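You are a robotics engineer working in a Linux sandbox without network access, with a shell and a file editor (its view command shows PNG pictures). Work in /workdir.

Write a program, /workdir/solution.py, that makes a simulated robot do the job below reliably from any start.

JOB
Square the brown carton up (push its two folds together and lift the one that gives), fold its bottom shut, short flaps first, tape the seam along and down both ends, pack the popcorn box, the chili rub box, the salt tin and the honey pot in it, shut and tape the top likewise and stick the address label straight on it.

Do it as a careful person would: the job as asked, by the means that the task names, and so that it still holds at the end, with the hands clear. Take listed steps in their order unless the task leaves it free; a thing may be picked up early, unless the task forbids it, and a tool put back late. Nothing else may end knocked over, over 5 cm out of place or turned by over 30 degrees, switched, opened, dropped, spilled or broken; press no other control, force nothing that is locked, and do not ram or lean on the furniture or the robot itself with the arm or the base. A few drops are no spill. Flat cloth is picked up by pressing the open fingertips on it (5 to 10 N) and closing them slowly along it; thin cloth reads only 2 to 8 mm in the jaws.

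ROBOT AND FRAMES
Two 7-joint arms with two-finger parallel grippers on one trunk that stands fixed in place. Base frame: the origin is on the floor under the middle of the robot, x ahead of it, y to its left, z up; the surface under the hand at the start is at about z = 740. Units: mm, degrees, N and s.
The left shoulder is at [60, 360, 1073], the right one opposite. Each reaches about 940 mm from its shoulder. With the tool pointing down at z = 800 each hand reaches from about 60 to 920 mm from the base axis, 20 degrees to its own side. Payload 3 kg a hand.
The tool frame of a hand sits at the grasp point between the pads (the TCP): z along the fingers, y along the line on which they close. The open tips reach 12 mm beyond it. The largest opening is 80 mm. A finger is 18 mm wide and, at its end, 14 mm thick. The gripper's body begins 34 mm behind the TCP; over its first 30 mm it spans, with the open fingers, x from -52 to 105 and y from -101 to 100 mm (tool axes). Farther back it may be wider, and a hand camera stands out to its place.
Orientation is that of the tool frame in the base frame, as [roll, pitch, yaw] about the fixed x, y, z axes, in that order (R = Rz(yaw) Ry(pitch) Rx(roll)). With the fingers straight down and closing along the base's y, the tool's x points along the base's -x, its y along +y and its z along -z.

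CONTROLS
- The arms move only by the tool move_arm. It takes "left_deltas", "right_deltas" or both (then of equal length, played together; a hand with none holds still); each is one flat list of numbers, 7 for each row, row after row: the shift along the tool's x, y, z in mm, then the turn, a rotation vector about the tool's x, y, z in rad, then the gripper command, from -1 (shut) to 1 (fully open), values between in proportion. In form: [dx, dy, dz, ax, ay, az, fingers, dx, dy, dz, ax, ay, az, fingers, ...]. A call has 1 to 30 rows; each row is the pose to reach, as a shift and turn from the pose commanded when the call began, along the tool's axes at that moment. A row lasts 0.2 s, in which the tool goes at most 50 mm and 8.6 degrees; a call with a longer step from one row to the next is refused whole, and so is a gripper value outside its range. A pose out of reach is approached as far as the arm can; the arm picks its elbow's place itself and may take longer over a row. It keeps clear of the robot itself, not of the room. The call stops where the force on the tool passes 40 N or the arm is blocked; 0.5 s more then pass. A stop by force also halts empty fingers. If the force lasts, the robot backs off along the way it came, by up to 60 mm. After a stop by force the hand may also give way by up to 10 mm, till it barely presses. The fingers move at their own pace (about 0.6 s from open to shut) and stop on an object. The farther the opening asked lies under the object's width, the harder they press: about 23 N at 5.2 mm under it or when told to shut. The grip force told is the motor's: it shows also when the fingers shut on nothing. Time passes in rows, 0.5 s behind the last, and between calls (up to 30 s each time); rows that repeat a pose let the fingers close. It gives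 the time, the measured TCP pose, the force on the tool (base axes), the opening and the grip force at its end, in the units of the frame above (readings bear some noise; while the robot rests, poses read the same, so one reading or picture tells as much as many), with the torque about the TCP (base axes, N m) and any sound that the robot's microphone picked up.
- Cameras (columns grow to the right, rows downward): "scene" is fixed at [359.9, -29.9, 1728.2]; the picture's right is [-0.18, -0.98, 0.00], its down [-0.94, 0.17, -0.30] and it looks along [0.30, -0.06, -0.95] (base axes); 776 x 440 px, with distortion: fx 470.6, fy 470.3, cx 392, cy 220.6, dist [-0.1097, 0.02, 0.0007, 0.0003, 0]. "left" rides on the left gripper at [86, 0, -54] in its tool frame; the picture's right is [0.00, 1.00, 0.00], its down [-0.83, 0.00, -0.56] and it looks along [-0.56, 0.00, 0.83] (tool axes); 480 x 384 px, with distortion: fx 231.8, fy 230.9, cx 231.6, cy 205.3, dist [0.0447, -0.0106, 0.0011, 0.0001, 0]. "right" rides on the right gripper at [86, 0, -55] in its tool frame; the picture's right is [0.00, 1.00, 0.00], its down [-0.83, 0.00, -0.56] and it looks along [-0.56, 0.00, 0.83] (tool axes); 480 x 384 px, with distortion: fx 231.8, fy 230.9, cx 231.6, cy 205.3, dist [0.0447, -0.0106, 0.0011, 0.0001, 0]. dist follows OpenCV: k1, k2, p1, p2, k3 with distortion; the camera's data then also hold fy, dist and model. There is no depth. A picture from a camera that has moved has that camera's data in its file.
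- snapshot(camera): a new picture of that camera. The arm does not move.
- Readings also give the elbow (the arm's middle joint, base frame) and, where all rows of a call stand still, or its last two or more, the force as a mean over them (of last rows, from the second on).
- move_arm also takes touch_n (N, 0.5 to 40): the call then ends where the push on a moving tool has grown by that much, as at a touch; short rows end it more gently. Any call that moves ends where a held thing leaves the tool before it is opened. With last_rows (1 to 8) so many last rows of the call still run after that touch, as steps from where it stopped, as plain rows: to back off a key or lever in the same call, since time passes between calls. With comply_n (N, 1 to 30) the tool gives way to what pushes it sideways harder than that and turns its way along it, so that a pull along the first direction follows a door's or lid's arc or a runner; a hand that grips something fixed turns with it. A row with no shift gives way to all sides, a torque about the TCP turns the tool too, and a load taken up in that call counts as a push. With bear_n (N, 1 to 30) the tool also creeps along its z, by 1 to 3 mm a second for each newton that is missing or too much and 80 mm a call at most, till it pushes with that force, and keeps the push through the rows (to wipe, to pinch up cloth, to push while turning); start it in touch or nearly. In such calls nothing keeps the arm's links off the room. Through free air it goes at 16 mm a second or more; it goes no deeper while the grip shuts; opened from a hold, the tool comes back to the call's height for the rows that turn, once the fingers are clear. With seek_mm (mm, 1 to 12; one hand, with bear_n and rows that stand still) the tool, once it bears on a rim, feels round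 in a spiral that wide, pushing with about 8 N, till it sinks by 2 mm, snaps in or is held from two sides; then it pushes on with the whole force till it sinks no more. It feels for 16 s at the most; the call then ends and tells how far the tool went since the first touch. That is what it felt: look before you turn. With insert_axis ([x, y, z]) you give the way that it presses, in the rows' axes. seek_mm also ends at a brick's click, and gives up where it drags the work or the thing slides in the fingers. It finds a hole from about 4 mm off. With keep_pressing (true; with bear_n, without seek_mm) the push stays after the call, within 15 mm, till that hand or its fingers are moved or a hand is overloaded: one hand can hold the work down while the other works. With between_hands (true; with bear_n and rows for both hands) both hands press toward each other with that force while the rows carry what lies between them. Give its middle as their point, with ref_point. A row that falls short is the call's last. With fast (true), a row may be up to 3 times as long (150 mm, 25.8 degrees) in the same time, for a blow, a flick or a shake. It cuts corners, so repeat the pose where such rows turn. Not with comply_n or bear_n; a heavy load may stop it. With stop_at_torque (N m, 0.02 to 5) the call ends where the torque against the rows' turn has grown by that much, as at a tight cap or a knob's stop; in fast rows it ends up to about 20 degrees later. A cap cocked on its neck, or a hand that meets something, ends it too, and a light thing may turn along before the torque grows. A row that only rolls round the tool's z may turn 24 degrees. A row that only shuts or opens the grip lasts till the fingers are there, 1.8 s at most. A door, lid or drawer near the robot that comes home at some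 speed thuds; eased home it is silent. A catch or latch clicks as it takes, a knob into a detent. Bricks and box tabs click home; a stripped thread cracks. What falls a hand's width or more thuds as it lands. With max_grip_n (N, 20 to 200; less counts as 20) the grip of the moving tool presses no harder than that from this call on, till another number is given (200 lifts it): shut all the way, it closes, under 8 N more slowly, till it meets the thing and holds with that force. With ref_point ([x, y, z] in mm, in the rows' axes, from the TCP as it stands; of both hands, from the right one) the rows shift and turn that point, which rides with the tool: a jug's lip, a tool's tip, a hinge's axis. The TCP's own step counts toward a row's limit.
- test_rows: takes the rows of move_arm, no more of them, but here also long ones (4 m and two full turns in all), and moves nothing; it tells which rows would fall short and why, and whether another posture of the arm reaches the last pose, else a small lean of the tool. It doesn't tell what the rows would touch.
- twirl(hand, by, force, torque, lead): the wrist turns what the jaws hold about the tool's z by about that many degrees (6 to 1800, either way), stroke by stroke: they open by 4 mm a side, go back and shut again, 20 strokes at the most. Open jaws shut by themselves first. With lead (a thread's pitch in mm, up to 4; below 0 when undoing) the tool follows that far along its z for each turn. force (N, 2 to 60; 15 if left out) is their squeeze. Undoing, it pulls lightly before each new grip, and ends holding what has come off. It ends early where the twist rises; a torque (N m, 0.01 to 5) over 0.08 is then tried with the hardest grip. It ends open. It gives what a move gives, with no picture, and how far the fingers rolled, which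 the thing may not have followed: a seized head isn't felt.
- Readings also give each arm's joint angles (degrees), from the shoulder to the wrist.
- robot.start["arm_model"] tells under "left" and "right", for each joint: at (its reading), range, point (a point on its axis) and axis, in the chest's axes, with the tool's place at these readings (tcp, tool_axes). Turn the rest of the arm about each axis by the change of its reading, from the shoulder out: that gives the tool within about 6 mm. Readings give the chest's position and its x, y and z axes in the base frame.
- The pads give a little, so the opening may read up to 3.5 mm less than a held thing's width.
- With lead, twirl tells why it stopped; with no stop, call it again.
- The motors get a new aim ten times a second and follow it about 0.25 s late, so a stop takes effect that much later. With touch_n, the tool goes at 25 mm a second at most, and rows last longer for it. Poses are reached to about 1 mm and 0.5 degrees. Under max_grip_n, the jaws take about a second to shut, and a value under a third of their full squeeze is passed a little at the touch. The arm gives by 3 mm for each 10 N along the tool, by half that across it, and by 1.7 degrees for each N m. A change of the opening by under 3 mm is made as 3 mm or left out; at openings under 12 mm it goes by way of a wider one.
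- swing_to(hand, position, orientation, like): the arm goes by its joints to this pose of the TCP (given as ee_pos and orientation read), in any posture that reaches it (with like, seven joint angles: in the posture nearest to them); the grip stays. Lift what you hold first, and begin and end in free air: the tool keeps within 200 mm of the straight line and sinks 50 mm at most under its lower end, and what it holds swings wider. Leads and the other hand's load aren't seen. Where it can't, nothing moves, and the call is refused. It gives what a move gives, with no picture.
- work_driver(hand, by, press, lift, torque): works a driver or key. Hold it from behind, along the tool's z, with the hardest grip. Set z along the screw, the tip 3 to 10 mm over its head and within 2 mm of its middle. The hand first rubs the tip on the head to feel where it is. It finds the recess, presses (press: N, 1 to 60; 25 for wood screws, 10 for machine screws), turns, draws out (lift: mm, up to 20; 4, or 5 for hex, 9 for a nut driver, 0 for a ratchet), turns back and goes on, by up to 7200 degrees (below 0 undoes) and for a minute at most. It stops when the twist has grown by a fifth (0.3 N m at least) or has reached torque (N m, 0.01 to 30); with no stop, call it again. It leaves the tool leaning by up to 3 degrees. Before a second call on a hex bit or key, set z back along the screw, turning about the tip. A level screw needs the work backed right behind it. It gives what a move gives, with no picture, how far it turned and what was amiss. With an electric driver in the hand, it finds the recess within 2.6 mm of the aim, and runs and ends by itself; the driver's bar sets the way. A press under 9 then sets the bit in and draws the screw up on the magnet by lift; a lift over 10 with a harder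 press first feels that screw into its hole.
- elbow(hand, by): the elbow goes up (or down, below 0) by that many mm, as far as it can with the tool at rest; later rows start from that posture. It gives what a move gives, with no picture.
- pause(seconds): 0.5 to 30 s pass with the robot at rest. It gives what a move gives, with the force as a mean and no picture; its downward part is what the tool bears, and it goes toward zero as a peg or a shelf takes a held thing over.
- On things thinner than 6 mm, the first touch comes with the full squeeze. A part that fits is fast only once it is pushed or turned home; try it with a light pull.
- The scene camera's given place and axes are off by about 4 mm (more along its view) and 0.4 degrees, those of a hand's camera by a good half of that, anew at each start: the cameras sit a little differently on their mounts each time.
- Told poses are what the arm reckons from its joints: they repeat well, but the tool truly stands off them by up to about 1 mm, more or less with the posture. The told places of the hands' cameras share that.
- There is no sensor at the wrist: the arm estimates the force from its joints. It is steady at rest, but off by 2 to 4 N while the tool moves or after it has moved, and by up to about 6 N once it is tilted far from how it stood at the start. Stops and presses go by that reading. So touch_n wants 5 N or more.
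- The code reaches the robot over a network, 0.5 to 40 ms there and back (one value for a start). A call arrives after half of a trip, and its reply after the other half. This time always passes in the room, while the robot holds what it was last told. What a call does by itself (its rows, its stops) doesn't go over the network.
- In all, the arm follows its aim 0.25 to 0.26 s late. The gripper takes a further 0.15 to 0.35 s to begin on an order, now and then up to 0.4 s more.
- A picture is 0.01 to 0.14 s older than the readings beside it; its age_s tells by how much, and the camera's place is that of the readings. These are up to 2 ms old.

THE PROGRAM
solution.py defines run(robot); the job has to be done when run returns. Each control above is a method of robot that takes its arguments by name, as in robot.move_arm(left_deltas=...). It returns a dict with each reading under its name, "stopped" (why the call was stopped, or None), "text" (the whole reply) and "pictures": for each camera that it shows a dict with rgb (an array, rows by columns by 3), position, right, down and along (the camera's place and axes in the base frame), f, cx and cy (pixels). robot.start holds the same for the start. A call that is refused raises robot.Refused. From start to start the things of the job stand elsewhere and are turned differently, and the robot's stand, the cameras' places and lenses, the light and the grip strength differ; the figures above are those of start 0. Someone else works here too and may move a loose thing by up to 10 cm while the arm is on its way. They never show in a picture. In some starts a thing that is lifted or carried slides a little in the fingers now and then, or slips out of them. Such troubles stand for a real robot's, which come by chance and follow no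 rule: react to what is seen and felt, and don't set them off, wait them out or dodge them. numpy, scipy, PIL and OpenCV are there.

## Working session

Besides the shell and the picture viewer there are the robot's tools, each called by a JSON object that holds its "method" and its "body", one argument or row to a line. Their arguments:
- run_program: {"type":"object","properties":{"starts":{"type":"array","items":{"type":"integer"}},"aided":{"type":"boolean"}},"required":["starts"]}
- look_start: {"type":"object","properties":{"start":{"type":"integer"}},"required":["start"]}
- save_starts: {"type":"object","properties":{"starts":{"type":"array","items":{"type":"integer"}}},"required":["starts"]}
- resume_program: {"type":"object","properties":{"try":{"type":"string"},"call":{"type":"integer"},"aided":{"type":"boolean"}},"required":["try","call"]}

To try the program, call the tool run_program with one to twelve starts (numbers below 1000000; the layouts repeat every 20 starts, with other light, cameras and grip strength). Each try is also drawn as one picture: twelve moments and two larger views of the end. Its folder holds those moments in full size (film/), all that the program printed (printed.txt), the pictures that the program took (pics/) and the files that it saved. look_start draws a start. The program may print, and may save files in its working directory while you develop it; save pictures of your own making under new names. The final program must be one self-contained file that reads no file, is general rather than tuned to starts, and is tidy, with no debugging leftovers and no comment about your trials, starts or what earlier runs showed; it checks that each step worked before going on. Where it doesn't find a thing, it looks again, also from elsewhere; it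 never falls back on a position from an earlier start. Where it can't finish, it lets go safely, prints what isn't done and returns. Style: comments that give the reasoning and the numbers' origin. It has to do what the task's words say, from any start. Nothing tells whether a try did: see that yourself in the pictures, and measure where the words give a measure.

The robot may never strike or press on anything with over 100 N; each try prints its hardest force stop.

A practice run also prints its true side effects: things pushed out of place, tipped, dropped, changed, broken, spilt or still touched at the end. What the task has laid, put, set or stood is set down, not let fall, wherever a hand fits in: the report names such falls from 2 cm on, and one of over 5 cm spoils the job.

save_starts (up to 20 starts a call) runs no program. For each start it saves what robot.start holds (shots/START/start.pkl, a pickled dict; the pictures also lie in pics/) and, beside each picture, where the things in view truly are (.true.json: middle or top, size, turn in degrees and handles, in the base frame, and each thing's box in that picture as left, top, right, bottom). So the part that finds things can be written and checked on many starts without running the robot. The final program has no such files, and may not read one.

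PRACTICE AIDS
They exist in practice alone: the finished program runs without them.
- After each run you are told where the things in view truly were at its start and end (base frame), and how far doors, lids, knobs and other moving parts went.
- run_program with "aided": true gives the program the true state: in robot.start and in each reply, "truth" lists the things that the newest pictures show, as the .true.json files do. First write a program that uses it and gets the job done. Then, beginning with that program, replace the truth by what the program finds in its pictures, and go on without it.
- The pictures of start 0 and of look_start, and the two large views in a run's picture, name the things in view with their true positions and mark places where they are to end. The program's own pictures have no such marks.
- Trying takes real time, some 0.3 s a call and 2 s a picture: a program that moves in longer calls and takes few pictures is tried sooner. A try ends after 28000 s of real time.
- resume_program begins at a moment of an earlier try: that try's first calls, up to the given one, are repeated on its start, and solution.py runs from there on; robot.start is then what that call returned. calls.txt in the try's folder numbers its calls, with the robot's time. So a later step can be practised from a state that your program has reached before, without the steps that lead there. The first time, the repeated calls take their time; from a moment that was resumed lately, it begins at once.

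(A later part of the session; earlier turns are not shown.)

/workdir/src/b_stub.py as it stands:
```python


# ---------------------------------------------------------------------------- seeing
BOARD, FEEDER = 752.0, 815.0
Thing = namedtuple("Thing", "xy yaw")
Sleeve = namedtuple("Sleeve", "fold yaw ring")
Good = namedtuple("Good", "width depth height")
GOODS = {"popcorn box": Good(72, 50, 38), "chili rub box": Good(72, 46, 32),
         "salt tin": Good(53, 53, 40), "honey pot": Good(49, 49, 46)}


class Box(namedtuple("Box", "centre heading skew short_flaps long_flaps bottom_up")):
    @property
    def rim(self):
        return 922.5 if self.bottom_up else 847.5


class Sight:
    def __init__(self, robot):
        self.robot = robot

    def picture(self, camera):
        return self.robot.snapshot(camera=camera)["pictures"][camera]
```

```bash
cd /workdir && cat fake.py
```

```text
"""kinematic dry run of the job: joint margins and arm-arm clearance per step"""
import sys,pickle,traceback,numpy as np,kin
src=''.join(open('/workdir/src/'+f).read() for f in('a_base.py','b_stub.py','c_job.py'))
def load(src=src):
    G={}; exec(compile(src,'prog','exec'),G); return G
K=0.05
def track(h,p,R,q): return kin.step(h,p,R,q,K)
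def dry(G,steps,start=0,fold=(647,-91.4),yaw=-108,gun=(620,-577,0),label=(541,80,-11),board=(752,94,1),state=None,verbose=True,off=(0,0,0),q0=None):
    Arms,Job,Sight,Thing=G['Arms'],G['Job'],G['Sight'],G['Thing']
    s0=pickle.load(open(f'/workdir/shots/{start}/start.pkl','rb')); Q={h:np.array(s0[h+'_joint angles']) for h in('left','right')}; R={}
    if q0: Q={h:np.array(v,float) for h,v in q0.items()}
    A=np.array; OBS={'feeder':(A([*(A(label[:2])+25*G['level'](label[2])[:2]),777.5]),A([59,60,37.5]),label[2]),'table':(A([900,0,720]),A([420,1000,20]),0),
      'goods':(A([*board[:2],769]),A([80,92,24]),board[2]),'gun':(A([*(G['GUN_REST'].xy+[39,18]),769]),A([153,62,29]),0),'leaf':(A([930,-290,800]),A([45,200,60]),0)}
    def where():
        f=[f for f in traceback.extract_stack() if f.filename=='prog' and f.name not in('go','<genexpr>','feel','shift','grip','swing')][-1]; return f.name
    def note(e):
        r=R.setdefault(where(),[999,None,999,None,999,None]); c=kin.clear(Q['left'],Q['right'])
        if c[0]<r[0]: r[0],r[1]=c[0],(int(c[1]),int(c[2]))
        for h in Q:
            S=kin.spheres(h,Q[h])
            for nm,(cen,half,yw) in OBS.items():
                if (nm=='feeder' and 'label' in where()) or (nm=='gun' and('gun' in where() or 'tape' in where())): continue
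                k=[i for i in range(len(S)) if not(14<=i<18 and nm in('table','goods'))]
                d=np.abs((S[k,:3]-cen)@G['turned'](G['Z'],yw))-half; d=np.linalg.norm(np.maximum(d,0),axis=1)+np.minimum(d.max(1),0)-S[k,3]
                if d.min()<r[4]: r[4],r[5]=d.min(),f'{h[0]}{k[d.argmin()]}{nm}'
            lo,hi=kin.M[h]['range'].T; d=np.minimum(Q[h]-lo,hi-Q[h]); d[3]=min(d[3],Q[h][3]-25); m=d.min() if e.get(h,0)<3 else -e[h]
            if m<r[2]: r[2],r[3]=m,f'{h[0]}{d.argmin()+1}'
    T=[0]
    def play(self,paths,options):
        n=len(next(iter(paths.values()))); T[0]+=0.2*n+0.6
        for k in range(n):
            e={}
            for h,P in paths.items(): Q[h],e[h]=track(h,*P[k],Q[h]); self.aim[h]=P[k]
            if k%2==0 or k==n-1: note(e)
        return 'touch_n' in options
    def swing(self,h,pose,like):
        q=np.array(like,float)
        for i in range(12): q,e=kin.step(h,*pose,q,0)
        a=Q[h]; T[0]+=1+np.abs(q-a).max()/50
        for t in np.linspace(0,1,8): Q[h]=a+(q-a)*t; note({h:e})
        self.aim[h]=pose
    def init(self,robot): self.aim={h:kin.fk(h,Q[h]) for h in Q}; self.opening={}
    def feel(self,station,depths,push,enough):
        d=depths[min(3,len(depths)-1)]; self.go(station(depths[0]),step=6); self.go(station(d),step=3); T[0]+=2; return d
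    def grip(self,h,o):
        T[0]+=1.6; f=sys._getframe(1); w=where()
        return 22 if 'gun' in w else G['GOODS'][f.f_locals['name']].width-1.5 if 'name' in f.f_locals else 0.7 if 'label' in w else 3
    def wait(self,s): T[0]+=s
    Arms.__init__,Arms.play,Arms.swing,Arms.feel,Arms.grip,Arms.wait=init,play,swing,feel,grip,wait
    Arms.joints=lambda self,h:Q[h]; Arms.pose=lambda self,h:self.aim[h]; Arms.force=lambda self,h:np.zeros(3)
    Sight.picture=lambda s,c:None
    n={'s':0}
    def sleeve(s,p,e):
        n['s']+=1
        if verbose>1: print('     q',Q['left'].round(),Q['right'].round())
        return e._replace(fold=np.array(fold,float),yaw=yaw) if n['s']==1 and not state else e
    def box(s,p,e):
        if verbose>1: print('     q',Q['left'].round(),Q['right'].round())
        return e._replace(centre=e.centre+off[:2],heading=e.heading+off[2]) if any(e.centre is G.get(k) for k in('STAND_AT','PACK_AT','TAPE_AT')) else e
    Sight.sleeve,Sight.box=sleeve,box
    Sight.gun=lambda s,p,e: e if e.xy[1]<-650 else Thing(np.array(gun[:2],float),gun[2])
    offs={'popcorn box':(-48,-53),'chili rub box':(-48,53),'salt tin':(48,-50),'honey pot':(48,50)}
    Sight.good=lambda s,p,name,e: Thing(np.array(board[:2])+(G['turned'](G['Z'],board[2])@[*offs[name],0])[:2],board[2])
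    Sight.label=lambda s,p,*a: Thing(np.array(label[:2],float),label[2])
    j=Job(None); j.gun_home=Thing(np.array(gun[:2],float),gun[2])
    if state: state(j,G)
    out=[]
    for i in steps:
        s=j.steps()[i]; R.clear(); s(); out.append((s.__name__,dict(R)))
        if verbose: print(i,f't={T[0]:.0f}',' | '.join(f'{k} c{v[0]:.0f}{v[1] if v[0]<25 else ""} m{v[2]:.0f}{v[3]}'+(f' o{v[4]:.0f}{v[5]}' if v[4]<25 else '') for k,v in R.items()))
    return out,Q
if __name__=='__main__':
    dry(load(),range(15)); dry(load(),range(15),start=5,fold=(745,-88),yaw=-126,label=(513,25,14),board=(760,75,-14))
```

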